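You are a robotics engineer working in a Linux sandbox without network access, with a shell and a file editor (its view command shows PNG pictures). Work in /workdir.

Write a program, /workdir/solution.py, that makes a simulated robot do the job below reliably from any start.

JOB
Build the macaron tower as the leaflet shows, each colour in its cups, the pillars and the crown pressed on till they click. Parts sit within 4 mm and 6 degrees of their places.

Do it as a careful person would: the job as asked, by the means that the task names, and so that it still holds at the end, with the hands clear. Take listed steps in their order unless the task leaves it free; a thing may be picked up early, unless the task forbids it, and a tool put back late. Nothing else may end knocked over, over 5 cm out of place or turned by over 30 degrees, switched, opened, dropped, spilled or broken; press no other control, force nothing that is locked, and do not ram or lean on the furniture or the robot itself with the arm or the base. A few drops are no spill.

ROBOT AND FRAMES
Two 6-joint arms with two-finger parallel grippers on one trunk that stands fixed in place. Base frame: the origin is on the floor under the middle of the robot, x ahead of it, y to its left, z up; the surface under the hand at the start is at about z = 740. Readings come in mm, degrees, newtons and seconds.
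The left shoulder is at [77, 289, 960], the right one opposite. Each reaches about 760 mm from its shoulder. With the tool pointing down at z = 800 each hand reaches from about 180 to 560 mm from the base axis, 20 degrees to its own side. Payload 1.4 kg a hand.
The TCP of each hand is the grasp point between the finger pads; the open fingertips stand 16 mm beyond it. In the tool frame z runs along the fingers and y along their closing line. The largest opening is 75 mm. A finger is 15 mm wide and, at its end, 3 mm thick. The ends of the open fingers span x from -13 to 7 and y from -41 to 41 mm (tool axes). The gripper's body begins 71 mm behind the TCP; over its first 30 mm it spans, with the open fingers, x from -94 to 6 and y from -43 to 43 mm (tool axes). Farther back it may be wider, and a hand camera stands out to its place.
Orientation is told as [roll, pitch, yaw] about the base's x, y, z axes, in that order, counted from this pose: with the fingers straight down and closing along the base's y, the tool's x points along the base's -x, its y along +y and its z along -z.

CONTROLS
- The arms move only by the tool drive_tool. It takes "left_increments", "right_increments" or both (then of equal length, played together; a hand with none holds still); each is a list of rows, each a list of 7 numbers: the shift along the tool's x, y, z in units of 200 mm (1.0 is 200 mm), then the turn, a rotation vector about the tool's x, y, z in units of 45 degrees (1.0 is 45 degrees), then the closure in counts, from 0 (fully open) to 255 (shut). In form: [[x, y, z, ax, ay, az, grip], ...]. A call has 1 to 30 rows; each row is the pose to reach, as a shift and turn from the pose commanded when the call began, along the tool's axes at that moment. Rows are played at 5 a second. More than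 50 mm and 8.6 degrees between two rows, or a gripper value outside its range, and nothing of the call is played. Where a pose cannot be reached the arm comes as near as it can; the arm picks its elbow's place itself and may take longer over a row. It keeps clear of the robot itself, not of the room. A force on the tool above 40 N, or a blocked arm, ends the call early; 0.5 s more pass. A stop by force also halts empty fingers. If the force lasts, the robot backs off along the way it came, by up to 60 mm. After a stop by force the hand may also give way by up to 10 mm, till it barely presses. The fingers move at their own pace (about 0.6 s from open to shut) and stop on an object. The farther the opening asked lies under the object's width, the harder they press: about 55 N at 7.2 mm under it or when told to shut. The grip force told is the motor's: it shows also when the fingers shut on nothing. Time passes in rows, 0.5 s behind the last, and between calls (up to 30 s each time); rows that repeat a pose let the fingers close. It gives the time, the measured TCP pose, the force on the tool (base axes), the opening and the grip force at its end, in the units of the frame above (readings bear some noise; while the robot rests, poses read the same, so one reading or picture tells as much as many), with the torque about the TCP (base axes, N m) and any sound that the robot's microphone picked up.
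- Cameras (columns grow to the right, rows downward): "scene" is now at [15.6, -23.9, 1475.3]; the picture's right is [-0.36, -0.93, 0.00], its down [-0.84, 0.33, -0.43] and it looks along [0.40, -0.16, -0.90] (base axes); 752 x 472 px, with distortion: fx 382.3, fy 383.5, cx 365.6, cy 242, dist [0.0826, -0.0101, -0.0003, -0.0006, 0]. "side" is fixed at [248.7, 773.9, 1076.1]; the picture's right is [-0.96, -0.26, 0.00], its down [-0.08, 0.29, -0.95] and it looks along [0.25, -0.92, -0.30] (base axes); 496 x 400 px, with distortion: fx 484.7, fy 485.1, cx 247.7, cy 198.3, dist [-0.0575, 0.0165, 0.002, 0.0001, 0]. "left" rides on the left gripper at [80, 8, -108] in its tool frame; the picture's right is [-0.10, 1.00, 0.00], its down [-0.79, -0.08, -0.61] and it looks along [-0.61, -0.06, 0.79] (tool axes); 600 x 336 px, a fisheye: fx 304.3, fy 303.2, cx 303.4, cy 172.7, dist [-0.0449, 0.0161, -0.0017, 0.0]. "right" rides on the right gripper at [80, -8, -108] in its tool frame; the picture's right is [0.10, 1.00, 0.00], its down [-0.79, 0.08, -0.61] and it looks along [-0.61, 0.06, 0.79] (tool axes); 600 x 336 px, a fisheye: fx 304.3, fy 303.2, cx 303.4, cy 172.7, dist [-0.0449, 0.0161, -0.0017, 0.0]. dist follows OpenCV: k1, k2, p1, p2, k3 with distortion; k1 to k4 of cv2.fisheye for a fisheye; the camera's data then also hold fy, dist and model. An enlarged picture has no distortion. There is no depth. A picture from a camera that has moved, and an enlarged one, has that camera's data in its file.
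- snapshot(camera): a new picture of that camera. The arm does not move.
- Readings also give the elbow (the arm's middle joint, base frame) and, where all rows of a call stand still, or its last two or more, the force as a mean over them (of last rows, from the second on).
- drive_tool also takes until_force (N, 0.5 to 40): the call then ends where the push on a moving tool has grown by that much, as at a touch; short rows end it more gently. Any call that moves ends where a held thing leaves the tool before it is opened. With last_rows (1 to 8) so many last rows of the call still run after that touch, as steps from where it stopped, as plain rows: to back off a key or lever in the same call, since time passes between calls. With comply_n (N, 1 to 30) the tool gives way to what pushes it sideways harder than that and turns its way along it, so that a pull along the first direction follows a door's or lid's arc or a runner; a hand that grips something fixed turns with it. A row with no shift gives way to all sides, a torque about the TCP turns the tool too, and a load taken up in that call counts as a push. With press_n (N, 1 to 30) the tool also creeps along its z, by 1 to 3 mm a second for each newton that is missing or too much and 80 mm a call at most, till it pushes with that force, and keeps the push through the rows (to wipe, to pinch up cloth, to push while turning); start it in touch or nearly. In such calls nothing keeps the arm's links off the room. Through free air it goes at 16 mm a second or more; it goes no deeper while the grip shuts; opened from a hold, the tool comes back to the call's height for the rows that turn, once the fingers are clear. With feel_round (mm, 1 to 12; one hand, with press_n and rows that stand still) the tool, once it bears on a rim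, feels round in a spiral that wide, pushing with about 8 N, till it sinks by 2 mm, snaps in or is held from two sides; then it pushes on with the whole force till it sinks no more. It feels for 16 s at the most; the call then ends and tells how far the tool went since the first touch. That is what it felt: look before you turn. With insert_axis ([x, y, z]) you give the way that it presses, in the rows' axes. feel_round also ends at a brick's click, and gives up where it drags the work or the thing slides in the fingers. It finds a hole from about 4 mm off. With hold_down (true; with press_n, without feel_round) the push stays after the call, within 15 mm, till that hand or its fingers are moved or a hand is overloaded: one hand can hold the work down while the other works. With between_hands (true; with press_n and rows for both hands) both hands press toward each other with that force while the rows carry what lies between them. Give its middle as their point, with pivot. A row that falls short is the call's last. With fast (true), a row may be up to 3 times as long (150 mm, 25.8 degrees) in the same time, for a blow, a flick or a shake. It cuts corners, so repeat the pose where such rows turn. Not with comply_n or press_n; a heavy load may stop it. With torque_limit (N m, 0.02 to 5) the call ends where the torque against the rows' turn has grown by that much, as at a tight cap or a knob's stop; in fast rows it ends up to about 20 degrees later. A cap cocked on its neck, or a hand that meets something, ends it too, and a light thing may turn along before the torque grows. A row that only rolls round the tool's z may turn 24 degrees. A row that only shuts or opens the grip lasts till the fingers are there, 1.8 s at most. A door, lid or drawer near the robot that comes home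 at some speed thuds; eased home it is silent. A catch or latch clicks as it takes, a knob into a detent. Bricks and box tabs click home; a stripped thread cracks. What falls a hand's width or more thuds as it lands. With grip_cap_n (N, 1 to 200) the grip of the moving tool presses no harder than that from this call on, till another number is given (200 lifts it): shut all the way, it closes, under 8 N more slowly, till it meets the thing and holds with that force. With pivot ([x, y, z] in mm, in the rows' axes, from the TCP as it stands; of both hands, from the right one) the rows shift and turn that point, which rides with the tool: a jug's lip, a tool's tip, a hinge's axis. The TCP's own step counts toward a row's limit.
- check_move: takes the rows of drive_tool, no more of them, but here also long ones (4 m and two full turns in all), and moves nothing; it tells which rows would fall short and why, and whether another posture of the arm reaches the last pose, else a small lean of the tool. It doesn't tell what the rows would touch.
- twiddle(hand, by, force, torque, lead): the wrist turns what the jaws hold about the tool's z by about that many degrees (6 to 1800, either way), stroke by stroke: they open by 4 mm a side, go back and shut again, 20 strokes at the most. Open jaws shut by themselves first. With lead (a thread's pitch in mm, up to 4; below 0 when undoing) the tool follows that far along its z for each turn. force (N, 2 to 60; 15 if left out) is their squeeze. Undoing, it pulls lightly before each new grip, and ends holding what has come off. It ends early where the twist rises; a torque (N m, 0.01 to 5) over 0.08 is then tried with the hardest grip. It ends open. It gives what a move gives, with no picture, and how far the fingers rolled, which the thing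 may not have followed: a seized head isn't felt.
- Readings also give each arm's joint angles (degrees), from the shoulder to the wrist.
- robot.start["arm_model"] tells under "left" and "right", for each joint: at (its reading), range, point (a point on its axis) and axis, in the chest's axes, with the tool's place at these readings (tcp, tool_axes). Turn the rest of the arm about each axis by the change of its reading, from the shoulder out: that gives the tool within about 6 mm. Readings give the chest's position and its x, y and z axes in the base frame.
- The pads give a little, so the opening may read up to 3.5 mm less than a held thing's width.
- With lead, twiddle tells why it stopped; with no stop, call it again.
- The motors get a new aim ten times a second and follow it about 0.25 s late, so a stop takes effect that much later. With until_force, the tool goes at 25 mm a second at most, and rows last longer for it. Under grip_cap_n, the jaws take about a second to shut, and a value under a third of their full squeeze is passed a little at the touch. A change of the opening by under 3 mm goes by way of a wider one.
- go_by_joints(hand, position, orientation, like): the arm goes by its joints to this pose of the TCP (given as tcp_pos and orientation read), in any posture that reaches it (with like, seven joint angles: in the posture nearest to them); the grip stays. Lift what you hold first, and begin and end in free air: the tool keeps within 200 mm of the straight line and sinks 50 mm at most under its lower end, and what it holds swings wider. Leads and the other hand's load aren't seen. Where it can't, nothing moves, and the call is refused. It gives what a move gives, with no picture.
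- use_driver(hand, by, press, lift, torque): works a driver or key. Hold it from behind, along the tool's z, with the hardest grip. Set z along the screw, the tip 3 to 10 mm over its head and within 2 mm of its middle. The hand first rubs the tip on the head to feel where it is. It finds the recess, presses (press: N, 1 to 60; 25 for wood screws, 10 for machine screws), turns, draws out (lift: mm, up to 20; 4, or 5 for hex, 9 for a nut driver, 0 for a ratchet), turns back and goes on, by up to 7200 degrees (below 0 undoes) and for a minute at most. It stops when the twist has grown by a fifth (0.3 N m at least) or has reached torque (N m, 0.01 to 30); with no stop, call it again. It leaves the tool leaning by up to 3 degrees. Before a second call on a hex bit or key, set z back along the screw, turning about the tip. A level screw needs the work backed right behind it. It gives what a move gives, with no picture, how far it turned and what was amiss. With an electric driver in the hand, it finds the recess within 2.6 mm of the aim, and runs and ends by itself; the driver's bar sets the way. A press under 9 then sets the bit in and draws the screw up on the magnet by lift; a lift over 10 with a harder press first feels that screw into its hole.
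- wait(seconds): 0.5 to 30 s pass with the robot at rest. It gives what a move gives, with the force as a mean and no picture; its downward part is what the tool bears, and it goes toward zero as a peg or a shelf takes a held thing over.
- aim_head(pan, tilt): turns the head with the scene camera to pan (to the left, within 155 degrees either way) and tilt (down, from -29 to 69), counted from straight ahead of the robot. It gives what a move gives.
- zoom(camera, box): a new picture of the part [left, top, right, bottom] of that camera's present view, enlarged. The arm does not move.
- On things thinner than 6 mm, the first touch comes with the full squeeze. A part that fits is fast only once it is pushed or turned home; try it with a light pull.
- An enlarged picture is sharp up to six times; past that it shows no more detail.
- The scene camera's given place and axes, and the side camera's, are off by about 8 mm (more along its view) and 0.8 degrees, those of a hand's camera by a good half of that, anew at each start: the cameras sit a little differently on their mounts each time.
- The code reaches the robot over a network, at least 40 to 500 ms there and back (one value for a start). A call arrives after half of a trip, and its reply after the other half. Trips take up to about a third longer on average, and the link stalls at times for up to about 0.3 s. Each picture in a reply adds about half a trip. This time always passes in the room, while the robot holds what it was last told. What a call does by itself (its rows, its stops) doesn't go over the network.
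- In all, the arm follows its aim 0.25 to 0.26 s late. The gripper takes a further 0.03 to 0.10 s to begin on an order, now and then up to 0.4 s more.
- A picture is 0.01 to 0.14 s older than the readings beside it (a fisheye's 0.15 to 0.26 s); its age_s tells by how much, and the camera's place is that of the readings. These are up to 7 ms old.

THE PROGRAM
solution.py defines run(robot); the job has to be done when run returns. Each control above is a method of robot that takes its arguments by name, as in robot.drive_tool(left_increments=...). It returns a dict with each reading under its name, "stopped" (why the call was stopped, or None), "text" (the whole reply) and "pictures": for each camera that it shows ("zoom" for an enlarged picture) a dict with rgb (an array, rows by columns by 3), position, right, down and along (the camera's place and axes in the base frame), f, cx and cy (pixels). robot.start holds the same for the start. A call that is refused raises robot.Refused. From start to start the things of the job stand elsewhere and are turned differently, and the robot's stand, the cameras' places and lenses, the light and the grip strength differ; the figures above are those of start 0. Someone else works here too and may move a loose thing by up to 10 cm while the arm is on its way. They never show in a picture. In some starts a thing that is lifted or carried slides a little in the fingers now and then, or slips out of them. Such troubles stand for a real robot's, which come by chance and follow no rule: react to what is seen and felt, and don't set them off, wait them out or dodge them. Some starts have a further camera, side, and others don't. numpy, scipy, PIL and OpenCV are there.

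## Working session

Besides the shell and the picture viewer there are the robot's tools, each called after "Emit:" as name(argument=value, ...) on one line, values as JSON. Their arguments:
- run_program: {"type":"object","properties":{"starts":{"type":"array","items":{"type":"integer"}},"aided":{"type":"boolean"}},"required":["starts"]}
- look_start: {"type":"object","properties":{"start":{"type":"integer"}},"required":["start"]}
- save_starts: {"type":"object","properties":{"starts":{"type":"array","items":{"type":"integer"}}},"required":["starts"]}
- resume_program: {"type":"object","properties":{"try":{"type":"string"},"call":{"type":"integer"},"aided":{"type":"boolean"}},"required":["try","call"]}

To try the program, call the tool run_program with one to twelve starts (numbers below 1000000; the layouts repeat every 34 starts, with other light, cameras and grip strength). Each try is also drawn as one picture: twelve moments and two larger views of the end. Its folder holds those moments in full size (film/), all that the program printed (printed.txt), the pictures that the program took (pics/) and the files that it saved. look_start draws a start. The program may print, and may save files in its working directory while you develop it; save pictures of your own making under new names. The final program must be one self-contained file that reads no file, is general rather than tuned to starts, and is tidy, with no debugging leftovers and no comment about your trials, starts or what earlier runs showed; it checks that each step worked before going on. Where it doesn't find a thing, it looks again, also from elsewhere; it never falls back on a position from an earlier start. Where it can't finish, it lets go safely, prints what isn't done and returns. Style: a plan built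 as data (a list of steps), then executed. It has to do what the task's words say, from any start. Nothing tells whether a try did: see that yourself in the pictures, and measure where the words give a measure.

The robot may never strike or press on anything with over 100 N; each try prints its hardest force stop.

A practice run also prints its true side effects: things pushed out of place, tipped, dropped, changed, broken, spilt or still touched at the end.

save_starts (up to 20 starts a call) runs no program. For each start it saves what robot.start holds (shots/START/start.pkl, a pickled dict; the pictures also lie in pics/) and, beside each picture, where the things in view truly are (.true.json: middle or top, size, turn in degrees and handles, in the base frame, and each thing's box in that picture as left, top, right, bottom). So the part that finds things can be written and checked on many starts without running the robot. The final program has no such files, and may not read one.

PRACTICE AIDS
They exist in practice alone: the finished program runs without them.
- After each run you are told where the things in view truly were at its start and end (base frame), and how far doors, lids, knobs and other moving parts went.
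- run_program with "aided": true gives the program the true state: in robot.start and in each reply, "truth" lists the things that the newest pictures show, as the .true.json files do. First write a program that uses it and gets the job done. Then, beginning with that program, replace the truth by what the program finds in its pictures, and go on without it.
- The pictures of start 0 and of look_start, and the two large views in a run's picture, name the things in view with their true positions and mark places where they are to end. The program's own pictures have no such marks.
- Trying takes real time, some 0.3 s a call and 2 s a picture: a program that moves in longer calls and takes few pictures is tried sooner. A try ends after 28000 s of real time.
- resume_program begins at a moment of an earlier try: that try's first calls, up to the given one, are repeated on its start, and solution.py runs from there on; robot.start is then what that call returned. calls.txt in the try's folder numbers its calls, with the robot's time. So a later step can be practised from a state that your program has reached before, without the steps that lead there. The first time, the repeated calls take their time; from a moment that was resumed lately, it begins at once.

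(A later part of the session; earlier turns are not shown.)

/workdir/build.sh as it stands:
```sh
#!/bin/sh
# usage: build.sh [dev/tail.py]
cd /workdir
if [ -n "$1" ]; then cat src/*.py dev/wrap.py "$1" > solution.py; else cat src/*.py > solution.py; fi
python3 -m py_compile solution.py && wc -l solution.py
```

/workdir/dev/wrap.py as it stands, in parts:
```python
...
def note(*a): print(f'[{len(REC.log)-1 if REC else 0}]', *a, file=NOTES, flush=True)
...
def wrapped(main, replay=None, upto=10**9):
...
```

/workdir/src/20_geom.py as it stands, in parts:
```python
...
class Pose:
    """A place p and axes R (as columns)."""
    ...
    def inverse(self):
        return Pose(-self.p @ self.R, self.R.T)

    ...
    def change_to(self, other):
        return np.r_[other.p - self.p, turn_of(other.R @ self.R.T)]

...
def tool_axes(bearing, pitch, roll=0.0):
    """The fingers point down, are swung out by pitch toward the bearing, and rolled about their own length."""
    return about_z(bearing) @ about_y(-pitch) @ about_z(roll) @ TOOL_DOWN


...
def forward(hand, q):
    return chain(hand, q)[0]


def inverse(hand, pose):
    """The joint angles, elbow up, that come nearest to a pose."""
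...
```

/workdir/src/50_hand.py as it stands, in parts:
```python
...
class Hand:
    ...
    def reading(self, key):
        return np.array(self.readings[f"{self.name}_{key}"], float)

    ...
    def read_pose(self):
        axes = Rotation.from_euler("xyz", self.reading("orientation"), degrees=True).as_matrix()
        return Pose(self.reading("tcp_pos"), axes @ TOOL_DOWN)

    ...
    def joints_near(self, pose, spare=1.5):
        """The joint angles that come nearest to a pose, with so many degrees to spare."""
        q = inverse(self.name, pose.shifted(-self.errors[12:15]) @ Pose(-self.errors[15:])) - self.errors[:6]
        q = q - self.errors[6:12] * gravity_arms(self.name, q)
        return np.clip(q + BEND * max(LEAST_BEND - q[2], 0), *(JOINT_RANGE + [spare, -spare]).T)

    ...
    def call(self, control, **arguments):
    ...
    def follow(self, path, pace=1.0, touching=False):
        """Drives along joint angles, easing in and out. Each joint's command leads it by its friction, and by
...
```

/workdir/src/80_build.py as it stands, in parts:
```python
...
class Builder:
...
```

```bash
cd /workdir && cat runs/040_start14/notes.txt | cut -c1-150 | head -16; echo; awk -F'[][]' '($2>=43 && $2<=56) || ($2>=194 && $2<=250)' runs/039_start23/notes.txt | grep -v ">> {} stops so far: 1 at" | cut -c1-170; cat dev/jt.py; python3 dev/jt.py 039_start23 left 44 53;  python3 dev/jt.py 039_start23 left 210 222
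```

```text
[0] STEP 0 ('fill', 'pink', 'base', 0) t 110.3
[0]  take long pillar [ 172.9 -269.6  740.2] right lean 28 cost 20.9 -> [ 271. -428.  740.]
[1]   jaw 40.0 [ 0.  -0.2 -0.1]
[3]   located long pillar [ 2.6  3.1  0.  -0.1]
[4]   settled 0 [-0.5 -0.5  0.4]
[5]   touch [-1.9 -0.4  0.3 -0.1  0.3 -0.1] F [-0.7 -0.6  2.1]
[6]   jaw 0 [-0.2 -0.6  0.2]
[7]   held w 24.3 off [ 2.3  0.1 -0.5]
[10]   load [-1.8  1.4 -5.1 -0.2 -2.2 -1.1]
[12]   touch [1.  0.2 7.2 0.3 0.3 0.2] F [-1.2  0.7  3.6]
[13]   jaw 40.0 [-0.4 -0.7  0.2]
[14]  take pink [261.4 227.  740. ] right lean 20 cost 6.4 -> [ 309.3 -344.7  758.1]
[15]   jaw 55.0 [ 0.1  0.1 -0.3]
[18]   located pink [ 0.  -0.5  3.1  0.4]
[20]   settled 1 [-0.6 -0.6  0.1]
[21]   touch [-1.8 -1.  -1.7 -0.3  0.1 -0.2] F [0.3 0.  1.4]

[43]   located pink [-1.8  4.   0.7 -0.2]
[43]   dragged to [716.4   0.2 742.4]
[43]  DRAG pink [716.4   0.2 742.4] left lean 62 cost 5.5 -> [705.7  26.1 742.4]
[46]   jaw 0 [-0.   0.3  0. ]
[49]   located pink [ 5.7 -8.5 -4.3  0.2]
[51]   !! TROUBLE in follow : something holds the left hand back
[52]   jaw 40 [ 0.7  0.4 -0.1]
[53]   jaw 40 [ 4.4 -2.2 12. ]
[54]  DRAG pink [722.1  -8.3 738.1] right lean 62 cost 15.1 -> [705.   13.9 738.1]
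[194]   VERDICT pink [0.4 0.5 0.2] True
[194] STEP 5 ('fill', 'yellow', 'base', 300) t 771.9
[194]  DRAG yellow [740.2 108.2 737.4] left lean 57 cost 12.0 -> [715.9 122.2 737.4]
[196]   jaw 0 [0.1 0.3 0.1]
[199]   located yellow [ 8.8 -3.8 -6.2  0.3]
[205]   settled 4 [-5.9  1.4  3.1]
[206]   touch [-4.1  0.9 11.1 -0.6 -2.3 -0.1] F [-8.3  2.2  1.5]
[208]   touch [ 6.  -1.4 14.5 -0.6 -2.4  0. ] F [ 3.8 -1.6  0.1]
[210]   MOVED yellow [735.1 112.4 731.2] [752.9 106.  735.8]
[210]   located yellow [18.  -6.9  4.1 -1.3]
[210]   dragged to [753.1 105.5 735.4]
[210]  DRAG yellow [753.1 105.5 735.4] left lean 57 cost 15.2 -> [727.2 116.2 735.4]
[211]   jaw 0 [-0.5 -0.4 -1.1]
[213]   SHORT [ -5.1   3.  -18.5]
[214]   located yellow [ 7.6 -2.4 -2.3  0.7]
[216]   >> {} stops so far: 1 stopped in row 3 (left hand): the arm was blocked; the commanded pose is now the measured one at [769.1  99.1 833.8] F [-1.1  1.1  2.1]
[216]   !! TROUBLE in follow : something holds the left hand back
[217]   jaw 40 [ -8.6   2.3 -35.8]
[219]   !! TROUBLE in follow : something holds the left hand back
[219]  DRAG yellow [760.6 103.1 733.1] left lean 57 cost 48.5 -> [757.  130.9 733.1]
[220]   >> {'grip_cap_n': 25} stops so far: 1 at [768.2 100.  864.6] F [-0.3  0.4  2.2]
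[220]   jaw 0 [ 1.9 -0.2  1. ]
[221]   SHORT [ -6.2   2.9 -16.7]
[222]   MOVED yellow [760.6 103.1 733.1] [737.3 105.  734.2]
[222]   located yellow [-22.8   2.3   0.5   0.2]
[222]   !! TROUBLE in drag : the yellow has been moved
[223]   jaw 40 [-4.4  0.6 -8.1]
[224]  DRAG yellow [737.8 105.4 733.6] left lean 57 cost 16.2 -> [711.9 116.1 733.6]
[225]   >> {'grip_cap_n': 25} stops so far: 1 at [737.6  96.4 822.5] F [-1.9  0.6  1.2]
[225]   jaw 0 [ -3.4   0.9 -10.7]
[227]   SHORT [ -4.5   0.1 -13.2]
[228]   located yellow [ 2.9 -5.9  3.  -0. ]
[230]   !! TROUBLE in follow : something holds the left hand back
[231]   jaw 40 [ 9.3 -1.5 21.9]
[232]  DRAG yellow [740.7  99.5 736.5] left lean 50 cost 10.2 -> [714.8 110.3 736.5]
[233]   >> {'grip_cap_n': 25} stops so far: 1 at [745.8  97.7 804.7] F [ 3.  -0.6 -1.1]
[233]   jaw 0 [ -8.3   2.5 -37.5]
[235]   !! TROUBLE in follow : something holds the left hand back
[236]   jaw 40 [ -4.5   0.7 -15.4]
[237]  DRAG yellow [740.7  99.5 736.5] left lean 57 cost 12.0 -> [714.8 110.3 736.5]
[238]   >> {'grip_cap_n': 25} stops so far: 1 at [743.7 100.1 844.1] F [-7.6  2.2  0.1]
[238]   jaw 0 [-0.5  0.7 -8.4]
[241]   SHORT [ -3.2   0.2 -12.2]
[242]   located yellow [2.  5.2 3.3 0.1]
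[246]   settled 2 [-0.1  1.3 -0.8]
[247]   touch [ 0.8  1.  -1.9  0.1 -0.1  0.2] F [ 3.1 -0.9  0.3]
[249]   touch [ 0.7 -0.6  1.6  0.  -0.4 -0.1] F [ 2.7 -1.1 -1.4]
# jt.py RUN hand a b : commanded against measured joints (commanded pose integrated from the start)
exec(open('/workdir/dev/base.py').read())
np.set_printoptions(precision=1,suppress=True,linewidth=200)
run,h,a,b=sys.argv[1],sys.argv[2],int(sys.argv[3]),int(sys.argv[4])
L=load(run);C=readpose(L[0]['r'],h)
for i,e in enumerate(L[1:b+1],1):
    rows=e.get('k',{}).get(h+'_increments')
    if rows:
        C0=C;C=C0@Pose(np.array(rows[-1][:3])*200,turn(np.array(rows[-1][3:6])*45));r=e['r']
        if 'commanded pose is now' in r['text']: C=readpose(r,h)
        if i>=a:
            q=np.array(r[h+'_joint angles'])[[0,1,3,4,5,6]]
            print(i,len(rows),'q',q,'cmd-q',inverse(h,C)-q,'fric',friction(h,q)[1:4].round(2),'pos',np.array(r[h+'_tcp_pos']),'cmd-pos',C.p-r[h+'_tcp_pos'],'F',r[h+'_contact_force'])
46 3 q [-37.7   7.1  92.7  84.9  91.4 -16.5] cmd-q [ 0.3  0.2 -0.1  0.   0.2  0.5] fric [0.5 0.4 0.3] pos [ 241.4  461.4 1003.9] cmd-pos [ 1.4 -0.7 -0.8] F [0.2, -0.9, -0.9]
47 16 q [ -1.   51.3  59.3  38.6  83.5 -62.7] cmd-q [ 0.1  1.4 -0.9 -0.4 -0.1 -0.2] fric [0.9 0.4 0.4] pos [643.6 330.3 875. ] cmd-pos [ 3.3 -1.1 -7.3] F [-5.3, 0.4, 0.3]
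48 14 q [ 25.5  83.   36.5   4.1  77.7 -96.4] cmd-q [ 0.1  2.7 -3.8  0.9 -0.3 -0.2] fric [1.  0.4 0.4] pos [723.7  -9.  791.3] cmd-pos [ 2.  -3.  -6.7] F [-0.2, 1.1, 0.3]
50 6 q [ 25.9  92.9  23.7  10.2  78.1 -96.2] cmd-q [ 0.2  2.  -6.8  2.1  0.5  0.4] fric [1.  0.4 0.4] pos [720.  -11.  748.2] cmd-pos [ 7.9 -5.2 20.5] F [6.6, -2.7, -3.0]
51 4 q [ 25.9  91.9  24.4   8.9  78.4 -96.2] cmd-q [-0.2  5.6 -9.6  5.8 -0.2 -0. ] fric [1.  0.4 0.4] pos [724.4 -11.3 758.4] cmd-pos [ -2.4   1.9 -13.4] F [2.9, -1.1, -0.3]
53 3 q [ 25.8  91.4  24.8   6.8  78.1 -96.5] cmd-q [-0.1  4.3 -7.4  5.7  0.3  0.3] fric [1.  0.4 0.4] pos [728.9 -14.4 769.3] cmd-pos [ -3.2   4.2 -15. ] F [0.3, -0.6, 0.4]
211 3 q [ 15.6  74.2  48.6   2.4  78.5 -77.5] cmd-q [-0.2  1.  -1.6  0.8  0.1 -0. ] fric [1.  0.4 0.4] pos [744.2 118.4 800. ] cmd-pos [ 2.1  1.8 -1.6] F [1.9, -1.5, -0.1]
212 17 q [15.1 77.1 39.3 11.5 91.  12.7] cmd-q [-0.2  1.1 -2.7  1.2  0.3  0.1] fric [1.  0.4 0.4] pos [721.5 114.6 782.8] cmd-pos [4.3 2.5 1.7] F [-1.4, 1.1, 0.5]
213 20 q [ 14.7  83.5  32.7  13.7 103.1  98.6] cmd-q [-0.2  1.6 -3.2  0.8  0.3  0.4] fric [1.  0.4 0.4] pos [756.5 112.3 782.9] cmd-pos [5.4 2.4 2.7] F [-2.0, 0.7, 0.1]
215 5 q [ 15.   91.   20.5  19.8 103.7  99. ] cmd-q [ 0.1  0.5 -3.4  0.1  0.5  0.5] fric [1.  0.4 0.4] pos [757.9 110.2 764.4] cmd-pos [ 8.4 -2.7 19.5] F [3.6, -0.8, -1.3]
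216 3 q [ 14.9  88.9  17.1  18.9 103.8  99.1] cmd-q [-0.  -0.5  1.  -0.5  0.  -0. ] fric [1.  0.4 0.4] pos [776.1 107.2 820.6] cmd-pos [0. 0. 0.] F [-1.1, 1.1, 2.1]
217 3 q [ 14.9  92.1  15.6  21.  103.8  99.1] cmd-q [-0.  -3.7  2.5 -2.6  0.  -0. ] fric [1.  0.4 0.4] pos [766.2 109.4 784.4] cmd-pos [ 9.9 -2.2 36.2] F [0.0, 0.0, -1.9]
218 8 q [ 14.9  84.3  16.9  23.5 103.8  99.1] cmd-q [-0.  -3.8  1.4 -2.6  0.  -0. ] fric [1.  0.4 0.4] pos [775.3 107.1 863.3] cmd-pos [ 7.7 -1.8 46.3] F [2.9, -1.2, -1.5]
219 5 q [ 14.9  84.9  17.7  23.3 103.9  99. ] cmd-q [-0.  -1.2  0.4 -0.4 -0.1  0.1] fric [1.  0.4 0.4] pos [772.9 108.4 849.3] cmd-pos [ 2.3 -1.  14.3] F [0.3, -0.3, 0.6]
220 4 q [ 14.9  86.1  15.6  23.5 104.   99.1] cmd-q [-0.  -1.7  3.1 -0.7 -0.1 -0.1] fric [1.  0.4 0.4] pos [774.6 107.4 850.8] cmd-pos [-1.6  0.9 -0.5] F [-0.3, 0.4, 2.2]
221 7 q [14.  82.1 35.3 12.5 96.6 94.5] cmd-q [-0.1 -2.3 -0.3 -1.8 -0.1 -0.2] fric [1.  0.4 0.4] pos [749.5 103.7 783.3] cmd-pos [11.2 -2.6 35.5] F [2.8, -1.1, -1.8]
```

```bash
cd /workdir && grep -h SHORT runs/037_start*/notes.txt | python3 -c "
import sys,re,numpy as np
v=[np.linalg.norm([float(x) for x in re.findall(r'-?\d+\.?\d*',l.split('SHORT')[1])]) for l in sys.stdin]
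print(len(v),np.round(sorted(v)[::-1][:25],1))"; grep -c "holds the" runs/037_start*/notes.txt; grep -h TROUBLE runs/037_start*/notes.txt | sed 's/.*TROUBLE//' | sort | uniq -c | sort -rn
```

```text
18 [16.3 14.7 14.4 12.5 12.4 11.7 11.2 11.  10.9 10.7 10.7 10.5 10.4 10.3
 10.3 10.3 10.2 10. ]
runs/037_start11/notes.txt:0
runs/037_start14/notes.txt:0
runs/037_start16/notes.txt:2
runs/037_start21/notes.txt:0
runs/037_start23/notes.txt:0
runs/037_start26/notes.txt:0
runs/037_start28/notes.txt:0
runs/037_start29/notes.txt:0
runs/037_start30/notes.txt:0
runs/037_start32/notes.txt:0
runs/037_start33/notes.txt:0
runs/037_start6/notes.txt:0
     12  in attempt : the pink is out of reach
     12  in attempt : the long pillar is out of reach
      9  in attempt : the pink macaron sits askew
      8  in attempt : the yellow macaron sits askew
      5  in take : the fingers did not close on the yellow
      5  in attempt : the blue macaron sits askew
      2  in take : the pink has been moved
      2  in follow : something holds the right hand back
      1  in take : the purple has been moved
      1  in take : the fingers did not close on the blue
      1  in take : the blue has been moved
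      1  in follow : the right hand was stopped: stopped in row 8 (right hand): the held thing left the tool; the commanded pose is now the measured one
```

```bash
cd /workdir && sed -i 's|^L=load(run);C=readpose(L\[0\]\[.r.\],h)|L=load(run);S=pickle.load(open(f"/workdir/runs/{run}/states.pkl","rb"));C=forward(h,S[0]["hands"][h]["aim"]) if 0 in S else readpose(L[0]["r"],h)|' dev/jt.py && python3 dev/jt.py 039_start23 left 47 53 | cut -c1-200;  python3 dev/jt.py 039_start23 left 197 250 | cut -c1-200; grep -B3 -A3 "holds the" runs/037_start16/notes.txt | cut -c1-150
```

```text
47 16 q [ -1.   51.3  59.3  38.6  83.5 -62.7] cmd-q [ 0.1  0.7 -0.1 -0.7 -0.3 -0.2] fric [0.9 0.4 0.4] pos [643.6 330.3 875. ] cmd-pos [ 1.9 -2.2 -5. ] F [-5.3, 0.4, 0.3]
48 14 q [ 25.5  83.   36.5   4.1  77.7 -96.4] cmd-q [ 0.3  1.2 -1.3 -0.3 -0.3 -0.2] fric [1.  0.4 0.4] pos [723.7  -9.  791.3] cmd-pos [-0.1 -4.5 -3.5] F [-0.2, 1.1, 0.3]
50 6 q [ 25.9  92.9  23.7  10.2  78.1 -96.2] cmd-q [ 0.4 -1.9  0.5 -1.6  0.4  0.4] fric [1.  0.4 0.4] pos [720.  -11.  748.2] cmd-pos [ 5.8 -6.8 23.7] F [6.6, -2.7, -3.0]
51 4 q [ 25.9  91.9  24.4   8.9  78.4 -96.2] cmd-q [ 0.   0.9 -0.6  1.2 -0.2 -0. ] fric [1.  0.4 0.4] pos [724.4 -11.3 758.4] cmd-pos [ -4.4   0.3 -10.2] F [2.9, -1.1, -0.3]
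53 3 q [ 25.8  91.4  24.8   6.8  78.1 -96.5] cmd-q [ 0.1  0.6 -0.4  2.1  0.3  0.3] fric [1.  0.4 0.4] pos [728.9 -14.4 769.3] cmd-pos [ -5.2   2.6 -11.8] F [0.3, -0.6, 0.4]
197 16 q [  0.6  61.1  47.9  35.5  81.8 -60.1] cmd-q [ 0.3  0.2  0.8 -0.7  0.1 -0.1] fric [0.9 0.4 0.4] pos [686.  307.1 852.7] cmd-pos [-0.5 -2.5 -5.3] F [-3.4, 0.3, 0.6]
198 9 q [ 16.   81.5  32.4  13.9  78.6 -77.4] cmd-q [ 0.3  1.2 -1.4  0.8 -0.2 -0.2] fric [1.  0.4 0.4] pos [752.1 110.5 796. ] cmd-pos [-1.6 -3.  -5.8] F [2.8, -0.3, -1.4]
200 5 q [ 16.2  86.6  25.8  16.8  79.2 -77.2] cmd-q [ 0.2  1.  -1.5  0.6  0.1  0.4] fric [1.  0.4 0.4] pos [751.5 110.3 775.1] cmd-pos [-0.4 -2.4 -2.6] F [3.7, -1.6, 0.6]
201 7 q [ 16.2  89.7  24.2  13.5  78.8 -76.9] cmd-q [ 0.2  0.4 -0.1  0.4 -0.1  0.1] fric [1.  0.4 0.4] pos [754.9 108.  759.4] cmd-pos [-2.3 -2.3 -4.6] F [-0.1, -0.1, -0.6]
202 3 q [ 16.2  91.3  20.1  18.1  79.3 -77. ] cmd-q [ 0.2 -3.5  4.  -3.3 -0.  -0.3] fric [1.  0.4 0.4] pos [751.3 110.1 756.3] cmd-pos [ 6.7 -4.3 23.5] F [2.9, 0.1, -1.5]
203 4 q [ 16.3  91.   21.9  15.1  78.9 -77.1] cmd-q [ 0.1 -1.1  2.2 -1.5 -0.1 -0.2] fric [1.  0.4 0.4] pos [754.5 108.2 756.9] cmd-pos [-0.4 -2.9  1.1] F [-2.6, 1.5, 0.5]
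204 3 q [ 16.3  90.2  21.5  15.6  79.1 -77.2] cmd-q [ 0.1 -2.3  2.6 -1.5  0.2 -0.1] fric [1.  0.4 0.4] pos [757.  107.7 767.3] cmd-pos [ 2.8 -2.4 14.2] F [-0.1, 0.5, -1.0]
205 4 q [ 16.3  88.7  25.9  12.8  79.1 -77.2] cmd-q [ 0.1  1.3 -1.8  1.   0.2  0.4] fric [1.  0.4 0.4] pos [754.9 108.3 761.8] cmd-pos [-1.3 -1.2 -5.2] F [-7.6, 1.6, 1.6]
206 7 q [ 16.3  89.9  26.7   9.1  79.1 -77.2] cmd-q [ 0.1  2.1 -2.2  2.1  0.2  0.4] fric [1.  0.4 0.4] pos [757.3 107.7 752.6] cmd-pos [ -5.6  -0.1 -15.3] F [-8.3, 2.2, 1.5]
207 30 q [ 15.6  81.1  43.5   1.3  78.7 -77.5] cmd-q [-0.2  0.1  0.6  0.1 -0.4 -0.2] fric [1.  0.4 0.4] pos [745.8 118.  759.1] cmd-pos [-2.1  1.8 -5.1] F [-0.3, -0.8, 0.3]
208 6 q [ 15.6  80.4  46.   -0.6  78.5 -77.5] cmd-q [-0.2 -0.2  0.1  0.9 -0.3 -0.2] fric [1.  0.4 0.4] pos [743.1 119.1 755.5] cmd-pos [-1.7  1.9 -1.6] F [3.8, -1.6, 0.1]
209 7 q [ 15.6  74.3  48.2   2.7  78.6 -77.5] cmd-q [-0.2 -1.1  0.3  0.6 -0.4 -0.2] fric [1.  0.4 0.4] pos [744.5 118.7 801.4] cmd-pos [0.7 1.3 8.9] F [4.0, -1.2, -1.2]
211 3 q [ 15.6  74.2  48.6   2.4  78.5 -77.5] cmd-q [-0.  -0.  -0.2  0.1  0.   0. ] fric [1.  0.4 0.4] pos [744.2 118.4 800. ] cmd-pos [0.3 0.3 1.4] F [1.9, -1.5, -0.1]
212 17 q [15.1 77.1 39.3 11.5 91.  12.7] cmd-q [-0.1 -0.1 -0.7  0.3  0.3  0.2] fric [1.  0.4 0.4] pos [721.5 114.6 782.8] cmd-pos [2.5 1.  4.7] F [-1.4, 1.1, 0.5]
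213 20 q [ 14.7  83.5  32.7  13.7 103.1  98.6] cmd-q [-0.1 -0.  -0.4 -0.6  0.2  0.4] fric [1.  0.4 0.4] pos [756.5 112.3 782.9] cmd-pos [3.6 0.7 5.7] F [-2.0, 0.7, 0.1]
215 5 q [ 15.   91.   20.5  19.8 103.7  99. ] cmd-q [ 0.3 -3.2  3.6 -3.4  0.4  0.6] fric [1.  0.4 0.4] pos [757.9 110.2 764.4] cmd-pos [ 6.6 -4.3 22.6] F [3.6, -0.8, -1.3]
216 3 q [ 14.9  88.9  17.1  18.9 103.8  99.1] cmd-q [-0.  -0.5  1.  -0.5  0.  -0. ] fric [1.  0.4 0.4] pos [776.1 107.2 820.6] cmd-pos [0. 0. 0.] F [-1.1, 1.1, 2.1]
217 3 q [ 14.9  92.1  15.6  21.  103.8  99.1] cmd-q [-0.  -3.7  2.5 -2.6  0.  -0. ] fric [1.  0.4 0.4] pos [766.2 109.4 784.4] cmd-pos [ 9.9 -2.2 36.2] F [0.0, 0.0, -1.9]
218 8 q [ 14.9  84.3  16.9  23.5 103.8  99.1] cmd-q [-0.  -3.8  1.4 -2.6  0.  -0. ] fric [1.  0.4 0.4] pos [775.3 107.1 863.3] cmd-pos [ 7.7 -1.8 46.3] F [2.9, -1.2, -1.5]
219 5 q [ 14.9  84.9  17.7  23.3 103.9  99. ] cmd-q [-0.  -1.2  0.4 -0.4 -0.1  0.1] fric [1.  0.4 0.4] pos [772.9 108.4 849.3] cmd-pos [ 2.3 -1.  14.3] F [0.3, -0.3, 0.6]
220 4 q [ 14.9  86.1  15.6  23.5 104.   99.1] cmd-q [-0.  -1.7  3.1 -0.7 -0.1 -0.1] fric [1.  0.4 0.4] pos [774.6 107.4 850.8] cmd-pos [-1.6  0.9 -0.5] F [-0.3, 0.4, 2.2]
221 7 q [14.  82.1 35.3 12.5 96.6 94.5] cmd-q [-0.1 -2.3 -0.3 -1.8 -0.1 -0.2] fric [1.  0.4 0.4] pos [749.5 103.7 783.3] cmd-pos [11.2 -2.6 35.5] F [2.8, -1.1, -1.8]
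223 6 q [14.  81.7 37.2 11.9 96.7 94.4] cmd-q [-0.1  0.3 -1.8  0.5 -0.1  0. ] fric [1.  0.4 0.4] pos [744.8 104.4 775.5] cmd-pos [ 4.8 -0.4  8.1] F [-4.8, 1.5, 2.2]
224 7 q [14.1 77.6 35.1 18.1 96.6 94.4] cmd-q [-0.2 -3.   1.9 -1.5  0.   0. ] fric [1.  0.4 0.4] pos [746.4 102.7 819.7] cmd-pos [ 5.2  0.8 27.5] F [9.0, -2.3, -1.9]
225 5 q [14.1 78.4 34.8 19.2 96.6 94.3] cmd-q [-0.  -0.9  0.5 -1.2  0.   0.1] fric [1.  0.4 0.4] pos [742.6 103.7 809.1] cmd-pos [ 3.9 -0.7 10.9] F [-1.9, 0.6, 1.2]
226 17 q [15.2 78.6 29.7 21.5 87.3  3.7] cmd-q [ 0.2 -2.9  2.4 -1.9 -0.3 -0.2] fric [1.  0.4 0.4] pos [719.7 109.6 804.5] cmd-pos [ 3.6 -4.2 22. ] F [7.7, -1.3, -2.0]
227 19 q [ 16.2  82.3  33.   14.3  78.8 -77.2] cmd-q [ 0.2 -0.7  0.3 -1.5 -0.3 -0.4] fric [1.  0.4 0.4] pos [746.1 110.5 780.8] cmd-pos [ 4.8 -4.1 12.4] F [1.7, 0.4, 0.0]
229 5 q [ 16.6  90.6  22.2  20.7  79.2 -77.2] cmd-q [ 0.2 -4.9  2.8 -4.2  0.1  0.3] fric [1.  0.4 0.4] pos [737.9 109.  741.6] cmd-pos [17.6 -6.7 51.1] F [3.6, -1.0, -2.2]
230 6 q [ 16.6  90.7  21.6  19.5  79.3 -77.3] cmd-q [-0.  -0.3  1.   1.  -0.1  0.1] fric [1.  0.4 0.4] pos [743.3 108.  748. ] cmd-pos [-5.   1.6 -6.1] F [-3.1, 1.0, 3.2]
231 3 q [ 16.6  88.1  25.   14.8  79.7 -77.8] cmd-q [-0.   2.4 -3.   4.5 -0.4  0.5] fric [1.  0.4 0.4] pos [754.4 106.  770.4] cmd-pos [-10.7   2.4 -21.5] F [-6.1, 2.0, 4.4]
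232 8 q [ 16.6  82.8  23.7  20.9  79.4 -77.4] cmd-q [-0.  -2.8  2.8 -2.5 -0.1  0.1] fric [1.  0.4 0.4] pos [756.1 104.9 824.3] cmd-pos [ 4.5 -1.6 21.2] F [-5.6, 1.0, 1.0]
233 4 q [ 16.6  88.2  17.9  25.6  79.4 -77.4] cmd-q [-0.  -5.6  6.2 -4.9  0.  -0. ] fric [1.  0.4 0.4] pos [746.3 108.  787.4] cmd-pos [ 9.9 -3.1 37.3] F [3.0, -0.6, -1.1]
234 10 q [  16.5   79.    31.7   20.7   80.2 -108.8] cmd-q [-0.2 -0.2  0.4  1.  -0.1 -0.2] fric [1.  0.4 0.4] pos [756.5 106.7 829.2] cmd-pos [-2.4  3.2 -3.8] F [-6.7, 1.5, 2.0]
235 2 q [  16.5   81.    31.1   22.5   80.2 -108.8] cmd-q [ 0.  -2.2  0.8 -1.9  0.  -0. ] fric [1.  0.4 0.4] pos [748.8 108.9 802.3] cmd-pos [ 7.8 -1.9 27.2] F [-3.8, 1.0, 0.6]
236 5 q [  16.6   82.1   31.    23.3   80.4 -108.8] cmd-q [-0.1 -1.2  0.3 -0.9 -0.2 -0. ] fric [1.  0.4 0.4] pos [743.8 110.1 787.7] cmd-pos [ 5.2 -0.5 15.4] F [0.5, -1.1, 1.2]
237 7 q [  16.5   79.3   26.    30.9   80.3 -108.8] cmd-q [-0.  -3.3  2.7 -2.1 -0.1 -0. ] fric [1.  0.4 0.4] pos [745.6 110.4 835.3] cmd-pos [ 4.4 -1.2 26.4] F [4.6, -0.5, -0.8]
238 5 q [  16.5   79.9   26.4   30.3   80.5 -108.9] cmd-q [-0.  -0.8 -0.1  0.4 -0.2  0.1] fric [1.  0.4 0.4] pos [745.3 110.4 827.6] cmd-pos [0.5 0.4 8. ] F [-7.6, 2.2, 0.1]
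239 18 q [ 15.4  77.9  27.7  26.2  88.8 -15.4] cmd-q [-0.3 -2.   1.2 -2.   0.3  0.5] fric [1.  0.4 0.4] pos [719.4 127.4 815.6] cmd-pos [ 7.3  1.7 19.5] F [-6.3, 2.3, 1.4]
240 17 q [14.4 78.7 29.5 20.5 97.  74.7] cmd-q [-0.4 -1.5  1.3 -1.8  0.1  0.2] fric [1.  0.4 0.4] pos [746.  101.4 831. ] cmd-pos [ 5.7  4.4 14.3] F [-8.5, 2.8, 0.0]
241 4 q [14.3 81.3 33.4 13.8 97.2 74.7] cmd-q [-0.3 -1.   0.4 -1.3 -0.1  0.2] fric [1.  0.4 0.4] pos [745.5 103.4 791.1] cmd-pos [ 5.7  2.6 13.2] F [-7.0, 0.7, 1.9]
243 3 q [13.6 83.4 29.5 15.8 96.3 74.3] cmd-q [-0.2 -2.   2.2 -2.4 -0.1 -0.2] fric [1.  0.4 0.4] pos [748.8 109.1 788.9] cmd-pos [ 4.9  0.7 14.7] F [2.6, -1.5, -0.1]
244 7 q [13.5 85.4 30.5 12.9 96.7 74.3] cmd-q [-0.1 -1.   1.2 -2.2  0.1  0.3] fric [1.  0.4 0.4] pos [747.2 111.  765.9] cmd-pos [5.5 0.8 9.9] F [-0.6, 0.9, 2.0]
245 4 q [13.7 85.5 30.  12.8 96.3 74.4] cmd-q [ 0.1 -3.1  1.7 -2.4 -0.   0.2] fric [1.  0.4 0.4] pos [748.3 107.  769.2] cmd-pos [ 9.  -3.4 32. ] F [4.2, -1.1, -0.8]
246 3 q [13.6 84.9 30.8 11.9 96.7 74.4] cmd-q [-0.2 -2.5  0.9 -1.6  0.1  0.2] fric [1.  0.4 0.4] pos [750.1 110.  772.4] cmd-pos [ 9.6 -0.3 29.6] F [1.8, 0.3, -1.6]
247 6 q [13.6 88.5 27.7 11.3 96.6 74.4] cmd-q [-0.2 -0.9  1.  -1.8 -0.3  0.2] fric [1.  0.4 0.4] pos [751.4 109.3 754.9] cmd-pos [ 4.3 -0.1  9.3] F [3.1, -0.9, 0.3]
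248 30 q [13.4 78.3 48.7  0.1 96.3 74. ] cmd-q [-0.3 -1.9  0.2 -0.7 -0.3 -0.1] fric [1.  0.4 0.4] pos [733.2 115.5 757.2] cmd-pos [ 7.7  0.3 23.9] F [5.0, -2.3, -1.8]
249 12 q [13.3 75.7 54.3 -2.8 96.1 74. ] cmd-q [-0.3 -2.1  0.6 -0.9 -0.2 -0.1] fric [1.  0.4 0.4] pos [725.6 118.2 757.6] cmd-pos [ 6.9  1.  22.9] F [2.7, -1.1, -1.4]
250 7 q [13.2 70.1 56.   1.9 96.1 74. ] cmd-q [-0.2 -2.6  0.3 -0.6 -0.2 -0.1] fric [1.  0.4 0.4] pos [722.7 119.3 794.8] cmd-pos [ 7.2  0.4 29.4] F [1.8, -0.9, -0.4]
[521]   SHORT [ -2.7   3.2 -13.8]
[522]   located small tier [-2.  -7.  -1.6 -0.3]
[524]   SHORT [ -5.2   2.7 -10.1]
[526]   !! TROUBLE in follow : something holds the right hand back
[526]  take small tier [ 647.8 -618.4  747.7] right lean 45 cost 34.4 -> [ 439. -484.  740.]
[528]   located small tier [ 0.8 -0.1  0.9  0.9]
[529]   settled 0 [-1.   0.5 -1.6]
--
[654]   touch [-1.  -0.5 -0.5 -0.1  0.5 -0.2] F [-0.3  0.2  0.2]
[655]   jaw 0 [0.6 0.4 2.6]
[656]   held w 47.2 off [ 0.6  0.1 -2.1]
[658]   !! TROUBLE in follow : something holds the right hand back
[661]   load [-0.9 -0.  -2.5 -0.1  0.2  0.1]
[663]   touch [-1.6 -0.   4.2 -0.   0.4  0.2] F [ 0.5 -0.3  6.7]
[664]   jaw 62.0 [0.5 0.4 1. ]
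```

```bash
cd /workdir; grep -l go_by_joints dev/*.py bak/*/* 2>/dev/null | head; cat dev/wrap.py | cut -c1-220; cat > dev/t_sync.py <<'E'
def main(robot):
    b=Builder(robot); h=b.hands[0]
    def tour(tag):
        out=[]
        for p,ax in (([400,-300,960],(0,10)),([560,-350,900],(0,30)),([330,-200,1000],(20,0)),([560,-350,930],(0,30))):
            goal=Pose(p,tool_axes(*ax)); h.lead=np.zeros(6); q=h.joints_near(goal)
            h.follow(np.linspace(h.joints,q,20),touching=True); out.append((h.read_pose.p-forward(h.name,q).p).round(1))
        note(tag,*out)
    tour('fresh')
    h.aim=h.aim+[0,2,0,0,0,0]
    tour('corrupt')
    before=h.read_pose; t0=h.call('wait',seconds=0.5)['t']
    r=h.call('go_by_joints',hand=h.name,position=list(map(float,h.reading('tcp_pos'))),orientation=list(map(float,h.reading('orientation'))),like=list(map(float,h.reading('joint angles'))))
    note('moved',before.change_to(h.read_pose),r['t']-t0,r['text'][:200])
    h.aim,h.slack=inverse(h.name,before),np.zeros(6)
    tour('synced')
run=wrapped(main,None,10**9)
E
./build.sh dev/t_sync.py
```

```text
dev/lib0.py


# ---- dev wrapper: logs replies, can replay an earlier try
import pickle, time, traceback, json, glob, os
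np.set_printoptions(precision=1, suppress=True, linewidth=200)
class Rec:
    def __init__(s, robot, replay=None, upto=10**9):
        s.robot = robot; s.log = []; s.old = []; s.Refused = getattr(robot, 'Refused', type('R', (Exception,), {})); s.upto = upto
        if replay:
            s.old = pickle.load(open(f'/workdir/runs/{replay}/log.pkl', 'rb')); s.start = s.old[0]['r']
        else: s.start = robot.start
        s.log.append(dict(c='start', r=s.pack(s.start))); s.t0 = time.time(); s.inrobot = 0; s.truth = s.start.get('truth')
    def pack(s, r):
        r = dict(r); r['pictures'] = {k: {**p, 'rgb': p['rgb'] if isinstance(p['rgb'], bytes) else cv2.imencode('.png', p['rgb'])[1].tobytes()} for k, p in (r.get('pictures') or {}).items()}; return r
    def __getattr__(s, c):
        def f(**k):
            n = len(s.log); t = time.time()
            if n < len(s.old) and n <= s.upto:
                assert s.old[n]['c'] == c, (n, c, s.old[n]['c'])
                s.log.append(s.old[n]); r = dict(s.old[n]['r'])
                r['pictures'] = {a: {**p, 'rgb': cv2.imdecode(np.frombuffer(p['rgb'], 'u1'), 1)} for a, p in r['pictures'].items()}
            else:
                if s.robot is None: raise SystemExit('replay over')
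                r = getattr(s.robot, c)(**k); s.log.append(dict(c=c, k=k, r=s.pack(r)))
            s.inrobot += time.time() - t
            if r.get('truth'): s.truth = r['truth']
            return r
        return f
    def save(s):
        pickle.dump(s.log, open('log.pkl', 'wb')); print('calls', len(s.log), 'wall %.0f in robot %.0f' % (time.time() - s.t0, s.inrobot))
REC = None
def note(*a): print(f'[{len(REC.log)-1 if REC else 0}]', *a, file=NOTES, flush=True)
import sys
NOTES = sys.stdout
def setup(robot):
    room, readings = Room(), dict(robot.start)
    hands = {name: Hand(robot, name, readings, room) for name in SIDE}
    hands['left'].other, hands['right'].other = hands['right'], hands['left']
    return room, hands
def wrapped(main, replay=None, upto=10**9):
    def run(robot):
        global REC, NOTES
        REC = Rec(robot, replay, upto); NOTES = open('notes.txt', 'w')
        try: main(REC)
        except Exception as e: traceback.print_exc(file=NOTES); NOTES.flush(); print('EXC',repr(e))
        finally: REC.save()
    return run
2158 solution.py
```

Emit:
run_program(starts=[0], aided=true)

```text
start 0: the program ran to its end; ended at 35 s after 14 calls; force stops 0; side effects: none; picture: runs/041_start0/film.png
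truly, at the start (base frame, mm): tower base middle [411.0, -205.0, 762.0], turned -93.0 degrees; large tier middle [350.0, -520.0, 751.0], turned -10.0 degrees; small tier middle [588.0, -599.0, 751.0], turned 65.0 degrees; pink display macaron middle [358.0, 138.0, 757.0], turned -20.0 degrees; yellow display macaron middle [569.0, 234.0, 753.0], turned 107.0 degrees; pink display macaron middle [660.0, 197.0, 753.0], turned 171.0 degrees; yellow display macaron middle [402.0, 30.0, 757.0], turned -178.0 degrees; pink display macaron middle [438.0, -53.0, 753.0], turned 47.0 degrees; yellow display macaron middle [687.0, 12.0, 753.0], turned -34.0 degrees; green display macaron middle [424.0, 90.0, 757.0], turned -164.0 degrees; brown display macaron middle [354.0, 276.0, 753.0], turned 60.0 degrees; green display macaron middle [675.0, 103.0, 753.0], turned -19.0 degrees; brown display macaron middle [264.0, -95.0, 753.0], turned 61.0 degrees; purple display macaron middle [271.0, 276.0, 753.0], turned 70.0 degrees; purple display macaron middle [534.0, 23.0, 757.0], turned 132.0 degrees; purple display macaron middle [536.0, 118.0, 757.0], turned 45.0 degrees
truly, at the end (base frame, mm): tower base middle [411.0, -205.0, 762.0], turned -93.0 degrees; large tier middle [350.0, -520.0, 751.0], turned -10.0 degrees; small tier middle [588.0, -599.0, 751.0], turned 65.0 degrees; pink display macaron middle [358.0, 138.0, 757.0], turned -20.0 degrees; yellow display macaron middle [569.0, 234.0, 753.0], turned 107.0 degrees; pink display macaron middle [660.0, 197.0, 753.0], turned 171.0 degrees; yellow display macaron middle [402.0, 30.0, 757.0], turned -178.0 degrees; pink display macaron middle [438.0, -53.0, 753.0], turned 47.0 degrees; yellow display macaron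 middle [687.0, 12.0, 753.0], turned -34.0 degrees; green display macaron middle [424.0, 90.0, 757.0], turned -164.0 degrees; brown display macaron middle [354.0, 276.0, 753.0], turned 60.0 degrees; green display macaron middle [675.0, 103.0, 753.0], turned -19.0 degrees; brown display macaron middle [264.0, -95.0, 753.0], turned 61.0 degrees; purple display macaron middle [271.0, 276.0, 753.0], turned 70.0 degrees; purple display macaron middle [534.0, 23.0, 757.0], turned 132.0 degrees; purple display macaron middle [536.0, 118.0, 757.0], turned 45.0 degrees
calls 15 wall 27 in robot 27
```

```bash
cd /workdir && cat runs/041_start0/notes.txt | cut -c1-400
```

```text
[4] fresh [-0.1 -0.8  1.8] [ 0.9  0.  -1.3] [-0.5 -0.  -0.6] [1.2 0.3 0.6]
[8] corrupt [-1.   0.2 10.6] [ 2.4  0.4 17.1] [-2.2 -0.2  7.1] [ 1.9  0.5 16.8]
[10] moved [0.  0.4 0.2 0.  0.  0. ] 0.7999999999999972 t: 23.9
left_tcp_pos: [322.7, 92.9, 960.6]
left_orientation: [0.0, -0.5, 0.0]
left_contact_force: [0.1, 0.1, 1.2]
left_torque: [-0.05, -0.01, 0.03]
left_grip_width: 74.9
left_grasp_force: 0.1
left_joi
[14] synced [-1.4  0.  -0.8] [-1.5  0.2 -1.2] [-1.6 -0.2 -0.6] [-0.7  0.6 -0.9]
```

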